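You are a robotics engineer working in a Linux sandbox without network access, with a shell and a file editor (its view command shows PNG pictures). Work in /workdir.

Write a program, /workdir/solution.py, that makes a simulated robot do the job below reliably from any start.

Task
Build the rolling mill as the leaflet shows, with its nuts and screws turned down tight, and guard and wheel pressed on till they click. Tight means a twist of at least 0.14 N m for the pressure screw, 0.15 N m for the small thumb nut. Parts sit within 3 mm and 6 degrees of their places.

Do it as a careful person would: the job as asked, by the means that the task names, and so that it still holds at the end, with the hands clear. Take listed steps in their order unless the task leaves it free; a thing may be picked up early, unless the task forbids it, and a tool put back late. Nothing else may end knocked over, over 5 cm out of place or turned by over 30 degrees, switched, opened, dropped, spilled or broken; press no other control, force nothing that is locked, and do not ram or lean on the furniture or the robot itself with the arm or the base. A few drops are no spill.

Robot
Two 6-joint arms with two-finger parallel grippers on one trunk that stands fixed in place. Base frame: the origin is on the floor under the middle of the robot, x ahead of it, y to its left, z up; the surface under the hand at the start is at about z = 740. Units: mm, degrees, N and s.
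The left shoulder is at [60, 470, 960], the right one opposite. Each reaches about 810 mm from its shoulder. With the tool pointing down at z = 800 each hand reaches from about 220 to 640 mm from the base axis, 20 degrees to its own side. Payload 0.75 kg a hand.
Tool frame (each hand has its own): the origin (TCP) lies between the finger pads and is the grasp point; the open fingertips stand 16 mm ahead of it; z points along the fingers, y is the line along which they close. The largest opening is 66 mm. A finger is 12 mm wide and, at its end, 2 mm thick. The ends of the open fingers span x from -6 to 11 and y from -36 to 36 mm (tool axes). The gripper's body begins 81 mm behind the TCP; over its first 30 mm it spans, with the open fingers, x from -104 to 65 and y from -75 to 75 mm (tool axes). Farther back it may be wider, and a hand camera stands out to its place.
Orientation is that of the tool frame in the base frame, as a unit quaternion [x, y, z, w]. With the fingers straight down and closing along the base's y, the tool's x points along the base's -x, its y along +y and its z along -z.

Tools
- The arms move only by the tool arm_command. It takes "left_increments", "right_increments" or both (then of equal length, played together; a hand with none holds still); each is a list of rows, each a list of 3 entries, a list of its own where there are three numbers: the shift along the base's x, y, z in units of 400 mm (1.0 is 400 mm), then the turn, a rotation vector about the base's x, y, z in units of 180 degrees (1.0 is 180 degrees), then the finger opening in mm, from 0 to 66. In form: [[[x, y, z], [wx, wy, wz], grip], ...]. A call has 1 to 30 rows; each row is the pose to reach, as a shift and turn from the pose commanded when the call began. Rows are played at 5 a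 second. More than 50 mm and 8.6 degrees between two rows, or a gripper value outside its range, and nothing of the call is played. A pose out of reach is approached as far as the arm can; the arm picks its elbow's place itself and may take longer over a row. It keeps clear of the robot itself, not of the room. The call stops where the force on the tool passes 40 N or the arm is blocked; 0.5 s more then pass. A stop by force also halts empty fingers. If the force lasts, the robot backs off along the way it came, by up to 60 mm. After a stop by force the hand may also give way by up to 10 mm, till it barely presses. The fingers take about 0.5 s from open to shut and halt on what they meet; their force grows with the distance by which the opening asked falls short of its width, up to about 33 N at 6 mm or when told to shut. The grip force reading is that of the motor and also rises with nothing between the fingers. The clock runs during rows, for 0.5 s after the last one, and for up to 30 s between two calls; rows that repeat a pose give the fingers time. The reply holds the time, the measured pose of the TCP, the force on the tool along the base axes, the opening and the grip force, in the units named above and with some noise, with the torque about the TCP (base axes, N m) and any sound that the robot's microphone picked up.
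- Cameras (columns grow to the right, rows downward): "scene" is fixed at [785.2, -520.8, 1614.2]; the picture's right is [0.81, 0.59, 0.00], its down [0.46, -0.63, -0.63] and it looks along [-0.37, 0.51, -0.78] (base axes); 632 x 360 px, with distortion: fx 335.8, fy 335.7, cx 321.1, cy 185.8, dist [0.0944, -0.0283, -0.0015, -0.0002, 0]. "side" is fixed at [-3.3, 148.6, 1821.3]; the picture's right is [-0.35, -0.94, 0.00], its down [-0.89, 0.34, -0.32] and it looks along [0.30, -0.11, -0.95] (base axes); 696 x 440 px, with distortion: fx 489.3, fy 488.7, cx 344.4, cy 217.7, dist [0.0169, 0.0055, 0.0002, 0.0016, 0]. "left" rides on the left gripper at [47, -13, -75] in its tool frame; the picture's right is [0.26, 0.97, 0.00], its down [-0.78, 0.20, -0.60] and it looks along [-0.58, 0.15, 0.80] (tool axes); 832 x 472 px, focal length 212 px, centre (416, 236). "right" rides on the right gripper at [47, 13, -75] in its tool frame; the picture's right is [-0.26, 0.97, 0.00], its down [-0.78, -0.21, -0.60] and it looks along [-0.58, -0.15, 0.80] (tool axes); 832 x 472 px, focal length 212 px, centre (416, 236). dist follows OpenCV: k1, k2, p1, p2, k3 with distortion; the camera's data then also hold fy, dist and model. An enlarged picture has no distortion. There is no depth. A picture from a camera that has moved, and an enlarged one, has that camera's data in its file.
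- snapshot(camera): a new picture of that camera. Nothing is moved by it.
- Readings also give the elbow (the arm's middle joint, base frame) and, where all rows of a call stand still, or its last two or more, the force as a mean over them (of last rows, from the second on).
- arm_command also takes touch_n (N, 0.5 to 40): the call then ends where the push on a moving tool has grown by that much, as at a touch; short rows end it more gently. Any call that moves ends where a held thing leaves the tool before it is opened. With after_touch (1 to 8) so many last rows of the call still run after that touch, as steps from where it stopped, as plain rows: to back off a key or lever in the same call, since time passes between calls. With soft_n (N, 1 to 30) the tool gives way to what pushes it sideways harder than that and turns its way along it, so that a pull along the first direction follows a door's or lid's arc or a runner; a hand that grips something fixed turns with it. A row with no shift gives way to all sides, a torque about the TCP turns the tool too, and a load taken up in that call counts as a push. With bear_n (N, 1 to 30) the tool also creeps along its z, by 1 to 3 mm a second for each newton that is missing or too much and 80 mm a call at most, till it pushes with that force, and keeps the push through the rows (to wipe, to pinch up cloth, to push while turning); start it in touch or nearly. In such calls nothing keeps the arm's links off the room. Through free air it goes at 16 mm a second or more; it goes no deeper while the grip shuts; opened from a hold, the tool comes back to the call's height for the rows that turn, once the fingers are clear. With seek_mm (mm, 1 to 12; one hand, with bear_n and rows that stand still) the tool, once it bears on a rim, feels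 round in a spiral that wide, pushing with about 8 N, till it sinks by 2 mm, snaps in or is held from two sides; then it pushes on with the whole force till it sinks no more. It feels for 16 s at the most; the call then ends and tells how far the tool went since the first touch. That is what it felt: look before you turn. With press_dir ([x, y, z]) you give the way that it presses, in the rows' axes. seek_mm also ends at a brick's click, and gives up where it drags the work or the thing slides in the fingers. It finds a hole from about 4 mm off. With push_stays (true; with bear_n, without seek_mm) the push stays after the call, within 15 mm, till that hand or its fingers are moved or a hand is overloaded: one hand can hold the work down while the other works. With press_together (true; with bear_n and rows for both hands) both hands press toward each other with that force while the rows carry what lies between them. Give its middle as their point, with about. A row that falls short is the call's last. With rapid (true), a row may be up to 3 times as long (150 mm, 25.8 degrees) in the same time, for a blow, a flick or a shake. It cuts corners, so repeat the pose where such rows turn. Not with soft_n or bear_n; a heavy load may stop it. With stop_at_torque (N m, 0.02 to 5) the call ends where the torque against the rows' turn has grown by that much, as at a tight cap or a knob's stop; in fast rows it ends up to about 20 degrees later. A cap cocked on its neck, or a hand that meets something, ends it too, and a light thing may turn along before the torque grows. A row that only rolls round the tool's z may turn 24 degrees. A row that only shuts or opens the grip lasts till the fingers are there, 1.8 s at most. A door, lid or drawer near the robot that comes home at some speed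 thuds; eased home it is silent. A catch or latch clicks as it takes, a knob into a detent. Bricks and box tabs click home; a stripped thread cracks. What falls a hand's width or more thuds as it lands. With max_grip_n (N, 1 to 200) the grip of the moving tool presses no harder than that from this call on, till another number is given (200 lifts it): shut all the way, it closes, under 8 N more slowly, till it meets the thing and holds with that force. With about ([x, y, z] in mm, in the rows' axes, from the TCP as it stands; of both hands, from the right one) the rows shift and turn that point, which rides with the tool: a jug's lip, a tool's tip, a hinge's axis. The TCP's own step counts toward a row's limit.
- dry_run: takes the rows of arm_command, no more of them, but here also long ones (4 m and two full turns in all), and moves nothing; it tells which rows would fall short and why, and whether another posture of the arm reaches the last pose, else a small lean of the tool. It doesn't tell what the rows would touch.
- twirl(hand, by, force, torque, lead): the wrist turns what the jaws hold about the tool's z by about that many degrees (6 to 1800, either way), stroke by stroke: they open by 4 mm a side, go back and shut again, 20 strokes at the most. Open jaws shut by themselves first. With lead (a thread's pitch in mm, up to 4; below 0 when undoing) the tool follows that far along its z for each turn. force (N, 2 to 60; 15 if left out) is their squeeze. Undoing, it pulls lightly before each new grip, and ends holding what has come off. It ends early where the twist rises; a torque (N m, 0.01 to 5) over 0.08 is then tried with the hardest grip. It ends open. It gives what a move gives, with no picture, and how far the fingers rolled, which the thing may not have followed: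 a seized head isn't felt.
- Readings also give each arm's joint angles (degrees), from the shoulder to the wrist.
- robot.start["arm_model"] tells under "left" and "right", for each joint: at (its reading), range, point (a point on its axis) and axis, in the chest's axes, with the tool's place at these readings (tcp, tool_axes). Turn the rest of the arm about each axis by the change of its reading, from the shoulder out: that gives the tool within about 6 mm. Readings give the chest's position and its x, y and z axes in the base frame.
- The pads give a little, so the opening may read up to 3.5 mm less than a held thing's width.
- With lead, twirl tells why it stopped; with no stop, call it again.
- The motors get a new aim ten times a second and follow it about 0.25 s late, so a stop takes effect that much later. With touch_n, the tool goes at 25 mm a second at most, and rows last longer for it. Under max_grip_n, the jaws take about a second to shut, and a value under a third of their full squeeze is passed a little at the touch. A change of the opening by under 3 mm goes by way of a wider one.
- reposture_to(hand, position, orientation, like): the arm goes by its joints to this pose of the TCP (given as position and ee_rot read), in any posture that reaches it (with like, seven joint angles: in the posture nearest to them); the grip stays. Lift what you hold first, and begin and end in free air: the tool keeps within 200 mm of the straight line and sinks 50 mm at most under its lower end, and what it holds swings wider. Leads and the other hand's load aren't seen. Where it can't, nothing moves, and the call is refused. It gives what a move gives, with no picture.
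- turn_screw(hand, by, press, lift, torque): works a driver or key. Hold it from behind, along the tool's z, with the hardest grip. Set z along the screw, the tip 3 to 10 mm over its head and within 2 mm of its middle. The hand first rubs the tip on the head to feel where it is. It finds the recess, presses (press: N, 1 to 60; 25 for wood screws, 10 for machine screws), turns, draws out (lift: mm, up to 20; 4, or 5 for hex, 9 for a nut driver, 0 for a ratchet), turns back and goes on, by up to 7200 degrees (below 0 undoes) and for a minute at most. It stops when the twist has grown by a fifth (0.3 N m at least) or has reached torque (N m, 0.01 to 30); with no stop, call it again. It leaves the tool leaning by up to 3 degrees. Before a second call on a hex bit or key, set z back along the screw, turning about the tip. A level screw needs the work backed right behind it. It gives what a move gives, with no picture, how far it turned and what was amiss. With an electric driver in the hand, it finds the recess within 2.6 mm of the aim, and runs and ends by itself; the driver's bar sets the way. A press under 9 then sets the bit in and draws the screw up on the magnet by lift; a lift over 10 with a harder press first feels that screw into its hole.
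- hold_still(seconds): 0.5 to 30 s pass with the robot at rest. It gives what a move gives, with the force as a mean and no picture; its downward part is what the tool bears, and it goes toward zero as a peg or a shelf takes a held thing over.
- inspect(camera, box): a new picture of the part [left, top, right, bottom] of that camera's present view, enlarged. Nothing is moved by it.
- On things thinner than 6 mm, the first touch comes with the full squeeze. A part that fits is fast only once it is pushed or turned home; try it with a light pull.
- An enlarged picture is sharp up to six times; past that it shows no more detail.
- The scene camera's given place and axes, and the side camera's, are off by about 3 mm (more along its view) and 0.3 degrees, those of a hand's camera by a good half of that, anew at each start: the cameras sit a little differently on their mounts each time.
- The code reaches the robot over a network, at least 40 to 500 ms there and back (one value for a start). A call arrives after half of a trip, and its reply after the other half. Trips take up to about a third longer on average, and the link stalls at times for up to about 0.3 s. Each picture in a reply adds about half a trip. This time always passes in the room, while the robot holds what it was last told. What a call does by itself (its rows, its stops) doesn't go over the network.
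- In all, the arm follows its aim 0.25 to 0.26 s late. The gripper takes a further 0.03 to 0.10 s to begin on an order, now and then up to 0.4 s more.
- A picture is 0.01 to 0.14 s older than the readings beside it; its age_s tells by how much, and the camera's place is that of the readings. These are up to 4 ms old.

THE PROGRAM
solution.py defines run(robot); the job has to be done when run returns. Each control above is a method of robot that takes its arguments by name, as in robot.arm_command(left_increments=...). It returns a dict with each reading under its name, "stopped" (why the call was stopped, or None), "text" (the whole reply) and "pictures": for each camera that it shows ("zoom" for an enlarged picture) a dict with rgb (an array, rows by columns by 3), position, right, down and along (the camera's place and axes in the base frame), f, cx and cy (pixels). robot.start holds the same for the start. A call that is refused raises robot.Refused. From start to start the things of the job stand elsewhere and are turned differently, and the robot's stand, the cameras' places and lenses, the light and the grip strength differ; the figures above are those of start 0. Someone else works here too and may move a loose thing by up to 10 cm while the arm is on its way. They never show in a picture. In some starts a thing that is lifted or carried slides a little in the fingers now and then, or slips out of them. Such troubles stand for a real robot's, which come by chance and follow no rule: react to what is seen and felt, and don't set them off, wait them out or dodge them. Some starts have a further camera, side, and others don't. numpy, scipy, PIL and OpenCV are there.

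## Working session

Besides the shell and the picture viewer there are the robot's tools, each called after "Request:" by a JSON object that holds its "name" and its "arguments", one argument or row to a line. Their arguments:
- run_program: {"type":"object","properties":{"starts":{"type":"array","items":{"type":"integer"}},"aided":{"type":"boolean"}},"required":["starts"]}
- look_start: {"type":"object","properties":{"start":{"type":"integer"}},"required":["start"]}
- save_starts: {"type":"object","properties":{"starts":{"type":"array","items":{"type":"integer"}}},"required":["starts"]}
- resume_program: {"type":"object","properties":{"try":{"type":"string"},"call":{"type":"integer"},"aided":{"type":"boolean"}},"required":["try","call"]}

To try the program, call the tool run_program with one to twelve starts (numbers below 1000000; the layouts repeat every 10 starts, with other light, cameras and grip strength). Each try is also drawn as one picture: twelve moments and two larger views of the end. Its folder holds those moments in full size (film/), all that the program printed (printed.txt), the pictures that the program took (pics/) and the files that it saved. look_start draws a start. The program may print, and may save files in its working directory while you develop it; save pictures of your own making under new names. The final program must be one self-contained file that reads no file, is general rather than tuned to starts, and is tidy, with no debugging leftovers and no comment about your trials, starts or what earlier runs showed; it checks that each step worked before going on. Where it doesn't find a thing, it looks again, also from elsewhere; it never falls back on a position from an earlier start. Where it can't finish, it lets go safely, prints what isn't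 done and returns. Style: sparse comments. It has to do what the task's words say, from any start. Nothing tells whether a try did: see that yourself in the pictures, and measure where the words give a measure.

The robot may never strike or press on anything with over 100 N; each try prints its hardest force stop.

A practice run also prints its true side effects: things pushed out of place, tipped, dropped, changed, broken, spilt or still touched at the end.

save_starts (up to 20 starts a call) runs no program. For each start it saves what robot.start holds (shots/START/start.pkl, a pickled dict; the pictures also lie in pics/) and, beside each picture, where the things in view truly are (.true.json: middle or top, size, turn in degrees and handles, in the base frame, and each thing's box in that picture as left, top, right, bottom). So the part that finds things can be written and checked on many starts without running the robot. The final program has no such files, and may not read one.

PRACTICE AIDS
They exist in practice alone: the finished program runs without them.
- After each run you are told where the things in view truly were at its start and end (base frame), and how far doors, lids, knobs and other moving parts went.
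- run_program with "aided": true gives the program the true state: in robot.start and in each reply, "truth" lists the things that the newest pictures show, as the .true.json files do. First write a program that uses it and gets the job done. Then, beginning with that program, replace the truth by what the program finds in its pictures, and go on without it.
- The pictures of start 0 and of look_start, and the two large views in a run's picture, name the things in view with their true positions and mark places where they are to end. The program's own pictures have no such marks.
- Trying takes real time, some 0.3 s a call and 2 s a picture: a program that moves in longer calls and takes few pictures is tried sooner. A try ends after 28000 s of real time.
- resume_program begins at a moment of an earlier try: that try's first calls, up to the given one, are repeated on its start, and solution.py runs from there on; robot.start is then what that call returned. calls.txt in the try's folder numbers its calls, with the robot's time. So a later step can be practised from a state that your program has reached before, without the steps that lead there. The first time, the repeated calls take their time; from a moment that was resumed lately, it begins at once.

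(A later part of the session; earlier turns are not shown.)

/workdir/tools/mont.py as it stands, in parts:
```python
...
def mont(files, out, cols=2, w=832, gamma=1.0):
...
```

Request:
{"name": "run_program", "arguments": {
  "starts": [10,11,12,13,14,15,16,17,18,19]
}}

```text
start 10: the program ran to its end; ended at 139 s after 125 calls; force stops 0; side effects: none; picture: runs/015_start10/film.png
truly, at the start (base frame, mm): mill frame middle [461.0, 80.0, 810.0], turned 145.0 degrees; long roller middle [509.0, 310.0, 773.0], turned 0.0 degrees; short roller middle [572.0, 324.0, 773.0], turned 0.0 degrees; half bearing middle [308.0, 93.0, 748.0], turned 89.0 degrees; double bearing middle [305.0, 309.0, 756.0], turned 80.0 degrees; half bearing middle [443.0, 380.0, 757.0], turned -90.0 degrees; feed table middle [491.0, -158.0, 782.0], turned -84.0 degrees; cheek yoke middle [440.0, -267.0, 766.0], turned -90.0 degrees; half bearing middle [329.0, 247.0, 753.0], turned 180.0 degrees; double bearing middle [334.0, 489.0, 756.0], turned -56.0 degrees; half bearing middle [371.0, 380.0, 757.0], turned -90.0 degrees; feed table middle [438.0, -407.0, 773.0], turned 33.0 degrees; cheek yoke middle [440.0, -319.0, 766.0], turned -90.0 degrees; pressure screw middle [313.0, -259.0, 770.0], turned 175.0 degrees; small thumb nut middle [382.0, -188.0, 756.0], turned 75.0 degrees; small thumb nut middle [364.0, -448.0, 747.0], turned 85.0 degrees
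truly, at the end (base frame, mm): mill frame middle [461.0, 80.0, 810.0], turned 145.0 degrees; long roller middle [509.0, 310.0, 773.0], turned 0.0 degrees; short roller middle [572.0, 324.0, 773.0], turned 0.0 degrees; half bearing middle [308.0, 93.0, 748.0], turned 89.0 degrees; double bearing middle [305.0, 309.0, 756.0], turned 80.0 degrees; half bearing middle [443.0, 380.0, 757.0], turned -90.0 degrees; feed table middle [491.0, -158.0, 782.0], turned -84.0 degrees; cheek yoke middle [440.0, -267.0, 766.0], turned -90.0 degrees; half bearing middle [329.0, 247.0, 753.0], turned 180.0 degrees; double bearing middle [334.0, 489.0, 756.0], turned -56.0 degrees; half bearing middle [371.0, 380.0, 757.0], turned -90.0 degrees; feed table middle [438.0, -407.0, 773.0], turned 33.0 degrees; cheek yoke middle [440.0, -319.0, 766.0], turned -90.0 degrees; pressure screw middle [313.0, -259.0, 770.0], turned 175.0 degrees; small thumb nut middle [382.0, -188.0, 756.0], turned 75.0 degrees; small thumb nut middle [364.0, -448.0, 747.0], turned 85.0 degrees

start 11: the program ran to its end; ended at 132 s after 129 calls; force stops 0; side effects: none; picture: runs/015_start11/film.png
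truly, at the start (base frame, mm): mill frame middle [490.0, 60.0, 810.0], turned -90.0 degrees; long roller middle [516.0, 329.0, 773.0], turned -3.0 degrees; short roller middle [580.0, 339.0, 773.0], turned -3.0 degrees; half bearing middle [436.0, 303.0, 757.0], turned 80.0 degrees; double bearing middle [370.0, 219.0, 762.0], turned 151.0 degrees; half bearing middle [454.0, 403.0, 757.0], turned -93.0 degrees; feed table middle [354.0, -11.0, 773.0], turned 26.0 degrees; cheek yoke middle [424.0, -146.0, 758.0], turned -120.0 degrees; half bearing middle [546.0, 177.0, 748.0], turned 7.0 degrees; double bearing middle [470.0, 480.0, 752.0], turned -93.0 degrees; half bearing middle [382.0, 407.0, 757.0], turned -93.0 degrees; feed table middle [317.0, -389.0, 773.0], turned -164.0 degrees; cheek yoke middle [604.0, -397.0, 749.0], turned 75.0 degrees; pressure screw middle [598.0, -1.0, 770.0], turned -94.0 degrees; small thumb nut middle [454.0, -417.0, 747.0], turned -103.0 degrees; small thumb nut middle [629.0, -219.0, 751.0], turned -79.0 degrees
truly, at the end (base frame, mm): mill frame middle [490.0, 60.0, 810.0], turned -90.0 degrees; long roller middle [516.0, 329.0, 773.0], turned -3.0 degrees; short roller middle [580.0, 339.0, 773.0], turned -3.0 degrees; half bearing middle [436.0, 303.0, 757.0], turned 80.0 degrees; double bearing middle [370.0, 219.0, 762.0], turned 151.0 degrees; half bearing middle [454.0, 403.0, 757.0], turned -93.0 degrees; feed table middle [354.0, -11.0, 773.0], turned 26.0 degrees; cheek yoke middle [424.0, -146.0, 758.0], turned -120.0 degrees; half bearing middle [546.0, 177.0, 748.0], turned 7.0 degrees; double bearing middle [470.0, 480.0, 752.0], turned -93.0 degrees; half bearing middle [382.0, 407.0, 757.0], turned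 -93.0 degrees; feed table middle [317.0, -389.0, 773.0], turned -164.0 degrees; cheek yoke middle [604.0, -397.0, 749.0], turned 75.0 degrees; pressure screw middle [598.0, -1.0, 770.0], turned -94.0 degrees; small thumb nut middle [454.0, -417.0, 747.0], turned -103.0 degrees; small thumb nut middle [629.0, -219.0, 751.0], turned -79.0 degrees

start 12: the program ran to its end; ended at 120 s after 128 calls; force stops 0; side effects: none; picture: runs/015_start12/film.png
truly, at the start (base frame, mm): mill frame middle [526.0, 96.0, 810.0], turned -95.0 degrees; long roller middle [509.0, 310.0, 773.0], turned 0.0 degrees; short roller middle [572.0, 324.0, 773.0], turned 0.0 degrees; half bearing middle [665.0, 345.0, 748.0], turned 151.0 degrees; double bearing middle [465.0, 456.0, 752.0], turned 78.0 degrees; half bearing middle [443.0, 380.0, 757.0], turned -90.0 degrees; feed table middle [497.0, -150.0, 782.0], turned 15.0 degrees; cheek yoke middle [470.0, -67.0, 749.0], turned -89.0 degrees; half bearing middle [394.0, 121.0, 748.0], turned 62.0 degrees; double bearing middle [352.0, 286.0, 765.0], turned -163.0 degrees; half bearing middle [371.0, 380.0, 757.0], turned -90.0 degrees; feed table middle [327.0, -386.0, 773.0], turned -94.0 degrees; cheek yoke middle [434.0, -367.0, 749.0], turned 104.0 degrees; pressure screw middle [560.0, -48.0, 770.0], turned -111.0 degrees; small thumb nut middle [339.0, 159.0, 747.0], turned 166.0 degrees; small thumb nut middle [664.0, -184.0, 747.0], turned -125.0 degrees
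truly, at the end (base frame, mm): mill frame middle [526.0, 96.0, 810.0], turned -95.0 degrees; long roller middle [509.0, 310.0, 773.0], turned 0.0 degrees; short roller middle [572.0, 324.0, 773.0], turned 0.0 degrees; half bearing middle [665.0, 345.0, 748.0], turned 151.0 degrees; double bearing middle [465.0, 456.0, 752.0], turned 78.0 degrees; half bearing middle [443.0, 380.0, 757.0], turned -90.0 degrees; feed table middle [497.0, -150.0, 782.0], turned 15.0 degrees; cheek yoke middle [470.0, -67.0, 749.0], turned -89.0 degrees; half bearing middle [394.0, 121.0, 748.0], turned 62.0 degrees; double bearing middle [352.0, 286.0, 765.0], turned -163.0 degrees; half bearing middle [371.0, 380.0, 757.0], turned -90.0 degrees; feed table middle [327.0, -386.0, 773.0], turned -94.0 degrees; cheek yoke middle [434.0, -367.0, 749.0], turned 104.0 degrees; pressure screw middle [560.0, -48.0, 770.0], turned -111.0 degrees; small thumb nut middle [339.0, 159.0, 747.0], turned 166.0 degrees; small thumb nut middle [664.0, -184.0, 747.0], turned -125.0 degrees

start 13: the program ran to its end; ended at 155 s after 138 calls; force stops 0; side effects: none; picture: runs/015_start13/film.png
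truly, at the start (base frame, mm): mill frame middle [592.0, -21.0, 810.0], turned 90.0 degrees; long roller middle [559.0, 260.0, 773.0], turned 0.0 degrees; short roller middle [622.0, 274.0, 773.0], turned 0.0 degrees; half bearing middle [445.0, 124.0, 748.0], turned -179.0 degrees; double bearing middle [651.0, 162.0, 765.0], turned -168.0 degrees; half bearing middle [493.0, 330.0, 757.0], turned -90.0 degrees; feed table middle [412.0, -12.0, 773.0], turned 62.0 degrees; cheek yoke middle [632.0, -444.0, 749.0], turned 70.0 degrees; half bearing middle [396.0, 246.0, 757.0], turned 87.0 degrees; double bearing middle [348.0, 138.0, 756.0], turned 22.0 degrees; half bearing middle [421.0, 330.0, 757.0], turned -90.0 degrees; feed table middle [547.0, -246.0, 782.0], turned -21.0 degrees; cheek yoke middle [458.0, -383.0, 762.0], turned -24.0 degrees; pressure screw middle [397.0, 75.0, 770.0], turned 87.0 degrees; small thumb nut middle [389.0, -83.0, 747.0], turned -175.0 degrees; small thumb nut middle [465.0, -130.0, 749.0], turned -153.0 degrees
truly, at the end (base frame, mm): mill frame middle [592.0, -21.0, 810.0], turned 90.0 degrees; long roller middle [559.0, 260.0, 773.0], turned 0.0 degrees; short roller middle [622.0, 274.0, 773.0], turned 0.0 degrees; half bearing middle [445.0, 124.0, 748.0], turned -179.0 degrees; double bearing middle [651.0, 162.0, 765.0], turned -168.0 degrees; half bearing middle [493.0, 330.0, 757.0], turned -90.0 degrees; feed table middle [412.0, -12.0, 773.0], turned 62.0 degrees; cheek yoke middle [632.0, -444.0, 749.0], turned 70.0 degrees; half bearing middle [396.0, 246.0, 757.0], turned 87.0 degrees; double bearing middle [348.0, 138.0, 756.0], turned 22.0 degrees; half bearing middle [421.0, 330.0, 757.0], turned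 -90.0 degrees; feed table middle [547.0, -246.0, 782.0], turned -21.0 degrees; cheek yoke middle [458.0, -383.0, 762.0], turned -24.0 degrees; pressure screw middle [397.0, 75.0, 770.0], turned 87.0 degrees; small thumb nut middle [389.0, -83.0, 747.0], turned -175.0 degrees; small thumb nut middle [465.0, -130.0, 749.0], turned -153.0 degrees

start 14: the program ran to its end; ended at 132 s after 133 calls; force stops 0; side effects: none; picture: runs/015_start14/film.png
truly, at the start (base frame, mm): mill frame middle [535.0, -43.0, 810.0], turned -88.0 degrees; long roller middle [527.0, 215.0, 773.0], turned -3.0 degrees; short roller middle [591.0, 226.0, 773.0], turned -3.0 degrees; half bearing middle [530.0, 67.0, 748.0], turned -102.0 degrees; double bearing middle [415.0, 80.0, 756.0], turned 129.0 degrees; half bearing middle [465.0, 288.0, 757.0], turned -93.0 degrees; feed table middle [385.0, -288.0, 782.0], turned -52.0 degrees; cheek yoke middle [440.0, -367.0, 766.0], turned -90.0 degrees; half bearing middle [587.0, 120.0, 757.0], turned -70.0 degrees; double bearing middle [310.0, 25.0, 756.0], turned -98.0 degrees; half bearing middle [393.0, 291.0, 757.0], turned -93.0 degrees; feed table middle [506.0, -537.0, 773.0], turned -16.0 degrees; cheek yoke middle [341.0, -435.0, 758.0], turned -44.0 degrees; pressure screw middle [422.0, -207.0, 779.0], turned -157.0 degrees; small thumb nut middle [347.0, -77.0, 747.0], turned -6.0 degrees; small thumb nut middle [613.0, -356.0, 756.0], turned 73.0 degrees
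truly, at the end (base frame, mm): mill frame middle [535.0, -43.0, 810.0], turned -88.0 degrees; long roller middle [527.0, 215.0, 773.0], turned -3.0 degrees; short roller middle [591.0, 226.0, 773.0], turned -3.0 degrees; half bearing middle [530.0, 67.0, 748.0], turned -102.0 degrees; double bearing middle [415.0, 80.0, 756.0], turned 129.0 degrees; half bearing middle [465.0, 288.0, 757.0], turned -93.0 degrees; feed table middle [385.0, -288.0, 782.0], turned -52.0 degrees; cheek yoke middle [440.0, -367.0, 766.0], turned -90.0 degrees; half bearing middle [587.0, 120.0, 757.0], turned -70.0 degrees; double bearing middle [310.0, 25.0, 756.0], turned -98.0 degrees; half bearing middle [393.0, 291.0, 757.0], turned -93.0 degrees; feed table middle [506.0, -537.0, 773.0], turned -16.0 degrees; cheek yoke middle [341.0, -435.0, 758.0], turned -44.0 degrees; pressure screw middle [422.0, -207.0, 779.0], turned -157.0 degrees; small thumb nut middle [347.0, -77.0, 747.0], turned -6.0 degrees; small thumb nut middle [613.0, -356.0, 756.0], turned 73.0 degrees

start 15: the program ran to its end; ended at 119 s after 132 calls; force stops 0; side effects: none; picture: runs/015_start15/film.png
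truly, at the start (base frame, mm): mill frame middle [427.0, 41.0, 810.0], turned 98.0 degrees; long roller middle [459.0, 260.0, 773.0], turned 0.0 degrees; short roller middle [522.0, 274.0, 773.0], turned 0.0 degrees; half bearing middle [277.0, -69.0, 748.0], turned -101.0 degrees; double bearing middle [475.0, 407.0, 752.0], turned 64.0 degrees; half bearing middle [393.0, 330.0, 757.0], turned -90.0 degrees; feed table middle [634.0, -247.0, 773.0], turned 8.0 degrees; cheek yoke middle [310.0, -437.0, 749.0], turned -64.0 degrees; half bearing middle [406.0, 422.0, 748.0], turned -173.0 degrees; double bearing middle [562.0, 79.0, 756.0], turned -101.0 degrees; half bearing middle [321.0, 330.0, 757.0], turned -90.0 degrees; feed table middle [423.0, -287.0, 782.0], turned 162.0 degrees; cheek yoke middle [400.0, -113.0, 749.0], turned -84.0 degrees; pressure screw middle [551.0, -98.0, 770.0], turned 50.0 degrees; small thumb nut middle [685.0, -350.0, 747.0], turned 14.0 degrees; small thumb nut middle [272.0, -119.0, 747.0], turned 1.0 degrees
truly, at the end (base frame, mm): mill frame middle [427.0, 41.0, 810.0], turned 98.0 degrees; long roller middle [459.0, 260.0, 773.0], turned 0.0 degrees; short roller middle [522.0, 274.0, 773.0], turned 0.0 degrees; half bearing middle [277.0, -69.0, 748.0], turned -101.0 degrees; double bearing middle [475.0, 407.0, 752.0], turned 64.0 degrees; half bearing middle [393.0, 330.0, 757.0], turned -90.0 degrees; feed table middle [634.0, -247.0, 773.0], turned 8.0 degrees; cheek yoke middle [310.0, -437.0, 749.0], turned -64.0 degrees; half bearing middle [406.0, 422.0, 748.0], turned -173.0 degrees; double bearing middle [562.0, 79.0, 756.0], turned -101.0 degrees; half bearing middle [321.0, 330.0, 757.0], turned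 -90.0 degrees; feed table middle [423.0, -287.0, 782.0], turned 162.0 degrees; cheek yoke middle [400.0, -113.0, 749.0], turned -84.0 degrees; pressure screw middle [551.0, -98.0, 770.0], turned 50.0 degrees; small thumb nut middle [685.0, -350.0, 747.0], turned 14.0 degrees; small thumb nut middle [272.0, -119.0, 747.0], turned 1.0 degrees

start 16: the program ran to its end; ended at 149 s after 134 calls; force stops 0; side effects: none; picture: runs/015_start16/film.png
truly, at the start (base frame, mm): mill frame middle [398.0, -74.0, 810.0], turned 90.0 degrees; long roller middle [519.0, 212.0, 773.0], turned -2.0 degrees; short roller middle [583.0, 224.0, 773.0], turned -2.0 degrees; half bearing middle [411.0, 129.0, 757.0], turned 173.0 degrees; double bearing middle [407.0, 203.0, 765.0], turned -123.0 degrees; half bearing middle [456.0, 285.0, 757.0], turned -92.0 degrees; feed table middle [483.0, -261.0, 782.0], turned 47.0 degrees; cheek yoke middle [608.0, -229.0, 758.0], turned -173.0 degrees; half bearing middle [511.0, 335.0, 754.0], turned 161.0 degrees; double bearing middle [304.0, 53.0, 756.0], turned -26.0 degrees; half bearing middle [384.0, 287.0, 757.0], turned -92.0 degrees; feed table middle [565.0, -87.0, 773.0], turned -71.0 degrees; cheek yoke middle [367.0, -420.0, 758.0], turned -111.0 degrees; pressure screw middle [294.0, -347.0, 770.0], turned 147.0 degrees; small thumb nut middle [650.0, -328.0, 747.0], turned 149.0 degrees; small thumb nut middle [483.0, -417.0, 756.0], turned 91.0 degrees
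truly, at the end (base frame, mm): mill frame middle [398.0, -74.0, 810.0], turned 90.0 degrees; long roller middle [519.0, 212.0, 773.0], turned -2.0 degrees; short roller middle [583.0, 224.0, 773.0], turned -2.0 degrees; half bearing middle [411.0, 129.0, 757.0], turned 173.0 degrees; double bearing middle [407.0, 203.0, 765.0], turned -123.0 degrees; half bearing middle [456.0, 285.0, 757.0], turned -92.0 degrees; feed table middle [483.0, -261.0, 782.0], turned 47.0 degrees; cheek yoke middle [608.0, -229.0, 758.0], turned -173.0 degrees; half bearing middle [511.0, 335.0, 754.0], turned 161.0 degrees; double bearing middle [304.0, 53.0, 756.0], turned -26.0 degrees; half bearing middle [384.0, 287.0, 757.0], turned -92.0 degrees; feed table middle [565.0, -87.0, 773.0], turned -71.0 degrees; cheek yoke middle [367.0, -420.0, 758.0], turned -111.0 degrees; pressure screw middle [294.0, -347.0, 770.0], turned 147.0 degrees; small thumb nut middle [650.0, -328.0, 747.0], turned 149.0 degrees; small thumb nut middle [483.0, -417.0, 756.0], turned 91.0 degrees

start 17: the program ran to its end; ended at 175 s after 128 calls; force stops 0; side effects: none; picture: runs/015_start17/film.png
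truly, at the start (base frame, mm): mill frame middle [444.0, 111.0, 810.0], turned -93.0 degrees; long roller middle [459.0, 360.0, 773.0], turned 0.0 degrees; short roller middle [522.0, 374.0, 773.0], turned 0.0 degrees; half bearing middle [617.0, 447.0, 748.0], turned -79.0 degrees; double bearing middle [569.0, 240.0, 762.0], turned 22.0 degrees; half bearing middle [393.0, 430.0, 757.0], turned -90.0 degrees; feed table middle [323.0, -141.0, 782.0], turned -133.0 degrees; cheek yoke middle [442.0, -367.0, 749.0], turned -147.0 degrees; half bearing middle [314.0, 382.0, 757.0], turned 128.0 degrees; double bearing middle [395.0, 229.0, 761.0], turned -158.0 degrees; half bearing middle [321.0, 430.0, 757.0], turned -90.0 degrees; feed table middle [281.0, 72.0, 773.0], turned -161.0 degrees; cheek yoke middle [433.0, -135.0, 758.0], turned -160.0 degrees; pressure screw middle [456.0, -52.0, 779.0], turned 55.0 degrees; small thumb nut middle [298.0, -320.0, 747.0], turned 90.0 degrees; small thumb nut middle [487.0, -170.0, 756.0], turned -82.0 degrees
truly, at the end (base frame, mm): mill frame middle [444.0, 111.0, 810.0], turned -93.0 degrees; long roller middle [459.0, 360.0, 773.0], turned 0.0 degrees; short roller middle [522.0, 374.0, 773.0], turned 0.0 degrees; half bearing middle [617.0, 447.0, 748.0], turned -79.0 degrees; double bearing middle [569.0, 240.0, 762.0], turned 22.0 degrees; half bearing middle [393.0, 430.0, 757.0], turned -90.0 degrees; feed table middle [323.0, -141.0, 782.0], turned -133.0 degrees; cheek yoke middle [442.0, -367.0, 749.0], turned -147.0 degrees; half bearing middle [314.0, 382.0, 757.0], turned 128.0 degrees; double bearing middle [395.0, 229.0, 761.0], turned -158.0 degrees; half bearing middle [321.0, 430.0, 757.0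], turned -90.0 degrees; feed table middle [281.0, 72.0, 773.0], turned -161.0 degrees; cheek yoke middle [433.0, -135.0, 758.0], turned -160.0 degrees; pressure screw middle [456.0, -52.0, 779.0], turned 55.0 degrees; small thumb nut middle [298.0, -320.0, 747.0], turned 90.0 degrees; small thumb nut middle [487.0, -170.0, 756.0], turned -82.0 degrees

start 18: the program ran to its end; ended at 137 s after 125 calls; force stops 0; side effects: none; picture: runs/015_start18/film.png
truly, at the start (base frame, mm): mill frame middle [500.0, 56.0, 810.0], turned -118.0 degrees; long roller middle [522.0, 288.0, 773.0], turned 0.0 degrees; short roller middle [585.0, 302.0, 773.0], turned 0.0 degrees; half bearing middle [345.0, 30.0, 748.0], turned -144.0 degrees; double bearing middle [534.0, 444.0, 756.0], turned -77.0 degrees; half bearing middle [456.0, 359.0, 757.0], turned -90.0 degrees; feed table middle [524.0, -113.0, 782.0], turned 109.0 degrees; cheek yoke middle [451.0, -250.0, 765.0], turned -69.0 degrees; half bearing middle [318.0, 147.0, 748.0], turned -12.0 degrees; double bearing middle [315.0, -43.0, 756.0], turned -59.0 degrees; half bearing middle [384.0, 359.0, 757.0], turned -90.0 degrees; feed table middle [571.0, -405.0, 773.0], turned -67.0 degrees; cheek yoke middle [386.0, -408.0, 749.0], turned -124.0 degrees; pressure screw middle [301.0, -235.0, 770.0], turned -166.0 degrees; small thumb nut middle [399.0, -129.0, 756.0], turned 73.0 degrees; small thumb nut middle [326.0, 86.0, 747.0], turned -149.0 degrees
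truly, at the end (base frame, mm): mill frame middle [500.0, 56.0, 810.0], turned -118.0 degrees; long roller middle [522.0, 288.0, 773.0], turned 0.0 degrees; short roller middle [585.0, 302.0, 773.0], turned 0.0 degrees; half bearing middle [345.0, 30.0, 748.0], turned -144.0 degrees; double bearing middle [534.0, 444.0, 756.0], turned -77.0 degrees; half bearing middle [456.0, 359.0, 757.0], turned -90.0 degrees; feed table middle [524.0, -113.0, 782.0], turned 109.0 degrees; cheek yoke middle [451.0, -250.0, 765.0], turned -69.0 degrees; half bearing middle [318.0, 147.0, 748.0], turned -12.0 degrees; double bearing middle [315.0, -43.0, 756.0], turned -59.0 degrees; half bearing middle [384.0, 359.0, 757.0], turned -90.0 degrees; feed table middle [571.0, -405.0, 773.0], turned -67.0 degrees; cheek yoke middle [386.0, -408.0, 749.0], turned -124.0 degrees; pressure screw middle [301.0, -235.0, 770.0], turned -166.0 degrees; small thumb nut middle [399.0, -129.0, 756.0], turned 73.0 degrees; small thumb nut middle [326.0, 86.0, 747.0], turned -149.0 degrees

start 19: the program ran to its end; ended at 154 s after 122 calls; force stops 0; side effects: none; picture: runs/015_start19/film.png
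truly, at the start (base frame, mm): mill frame middle [554.0, 105.0, 810.0], turned 138.0 degrees; long roller middle [559.0, 360.0, 773.0], turned 0.0 degrees; short roller middle [622.0, 374.0, 773.0], turned 0.0 degrees; half bearing middle [388.0, 155.0, 748.0], turned -132.0 degrees; double bearing middle [395.0, 484.0, 762.0], turned 179.0 degrees; half bearing middle [493.0, 430.0, 757.0], turned -90.0 degrees; feed table middle [369.0, -84.0, 773.0], turned -178.0 degrees; cheek yoke middle [675.0, -327.0, 749.0], turned -74.0 degrees; half bearing middle [366.0, 278.0, 748.0], turned 146.0 degrees; double bearing middle [634.0, 506.0, 752.0], turned -91.0 degrees; half bearing middle [421.0, 430.0, 757.0], turned -90.0 degrees; feed table middle [738.0, -174.0, 773.0], turned 139.0 degrees; cheek yoke middle [480.0, -316.0, 755.0], turned 167.0 degrees; pressure screw middle [591.0, -61.0, 779.0], turned 165.0 degrees; small thumb nut middle [401.0, -355.0, 747.0], turned 176.0 degrees; small thumb nut middle [528.0, -371.0, 747.0], turned -25.0 degrees
truly, at the end (base frame, mm): mill frame middle [554.0, 105.0, 810.0], turned 138.0 degrees; long roller middle [559.0, 360.0, 773.0], turned 0.0 degrees; short roller middle [622.0, 374.0, 773.0], turned 0.0 degrees; half bearing middle [388.0, 155.0, 748.0], turned -132.0 degrees; double bearing middle [395.0, 484.0, 762.0], turned 179.0 degrees; half bearing middle [493.0, 430.0, 757.0], turned -90.0 degrees; feed table middle [369.0, -84.0, 773.0], turned -178.0 degrees; cheek yoke middle [675.0, -327.0, 749.0], turned -74.0 degrees; half bearing middle [366.0, 278.0, 748.0], turned 146.0 degrees; double bearing middle [634.0, 506.0, 752.0], turned -91.0 degrees; half bearing middle [421.0, 430.0, 757.0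], turned -90.0 degrees; feed table middle [738.0, -174.0, 773.0], turned 139.0 degrees; cheek yoke middle [480.0, -316.0, 755.0], turned 167.0 degrees; pressure screw middle [591.0, -61.0, 779.0], turned 165.0 degrees; small thumb nut middle [401.0, -355.0, 747.0], turned 176.0 degrees; small thumb nut middle [528.0, -371.0, 747.0], turned -25.0 degrees
```

```bash
cd /workdir
ls runs/015_start16/pics/*.png | wc -l; ls runs/015_start16/pics | grep png | tr '\n' ' '; cat tools/mont.py
```

```text
107
000_left.png 000_right.png 000_scene.png 000_side.png 005_left.png 008_zoom.png 011_zoom.png 014_zoom.png 018_zoom.png 022_zoom.png 027_right.png 030_zoom.png 032_zoom.png 036_zoom.png 040_zoom.png 043_zoom.png 045_zoom.png 050_right.png 051_zoom.png 052_zoom.png 053_zoom.png 054_zoom.png 055_zoom.png 056_zoom.png 057_zoom.png 058_zoom.png 059_zoom.png 060_zoom.png 061_zoom.png 062_zoom.png 063_zoom.png 066_right.png 067_zoom.png 068_zoom.png 069_zoom.png 070_zoom.png 071_zoom.png 072_zoom.png 073_zoom.png 074_zoom.png 077_right.png 078_zoom.png 079_zoom.png 080_zoom.png 081_zoom.png 082_zoom.png 083_zoom.png 084_zoom.png 085_zoom.png 086_zoom.png 087_zoom.png 088_zoom.png 089_zoom.png 090_zoom.png 093_right.png 094_zoom.png 095_zoom.png 096_zoom.png 097_zoom.png 098_zoom.png 099_zoom.png 100_zoom.png 101_zoom.png 102_zoom.png 103_zoom.png 104_zoom.png 108_left.png 109_zoom.png 110_zoom.png 111_zoom.png 112_zoom.png 113_zoom.png 114_zoom.png 115_zoom.png 116_zoom.png 118_zoom.png 119_zoom.png 120_zoom.png 122_left.png 123_zoom.png 124_zoom.png 125_zoom.png 126_zoom.png 127_zoom.png 128_zoom.png 129_zoom.png 131_zoom.png 132_zoom.png 133_zoom.png 135_left.png 136_zoom.png 137_zoom.png 138_zoom.png 139_zoom.png 140_zoom.png 141_zoom.png 142_zoom.png 143_zoom.png 145_zoom.png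 147_left.png 148_zoom.png 149_zoom.png 150_zoom.png 151_zoom.png 152_zoom.png 153_zoom.png 154_zoom.png import sys, cv2, numpy as np, glob, os
def mont(files, out, cols=2, w=832, gamma=1.0):
    ims=[]
    for f in files:
        im=cv2.imread(f) if isinstance(f,str) else f
        im=cv2.resize(im,(w,int(im.shape[0]*w/im.shape[1])),interpolation=cv2.INTER_AREA if w<im.shape[1] else cv2.INTER_CUBIC)
        if gamma!=1: im=((im/255.)**gamma*255).astype(np.uint8)
        if isinstance(f,str): cv2.putText(im,os.path.basename(f)[:-4],(4,14),0,0.5,(0,255,255),1)
        ims.append(im)
    h=max(i.shape[0] for i in ims); rows=-(-len(ims)//cols)
    M=np.zeros((rows*h,cols*w,3),np.uint8)
    for k,i in enumerate(ims): M[k//cols*h:k//cols*h+i.shape[0],k%cols*w:k%cols*w+w]=i
    cv2.imwrite(out,M)
if __name__=='__main__':
    run,cols,w=sys.argv[1],int(sys.argv[2]),int(sys.argv[3])
    d=glob.glob(f'/workdir/runs/{int(run):03d}_*')[0]
    fs=[glob.glob(f'{d}/pics/{int(n):03d}_*.png')[0] for n in sys.argv[4:]]
    mont(fs,'/workdir/pics/m.png',cols,w,float(os.environ.get('G',1)))
```

```bash
cd /workdir; python3 - <<'E'
import sys,glob; sys.path.insert(0,'tools')
from mont import mont
fs=sorted(f for f in glob.glob('runs/015_start16/pics/*.png') if int(f.split('/')[-1][:3])>=50)
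mont(fs[:49],'pics/m.png',7,280,.8)
E
```

```text
(no output)
```

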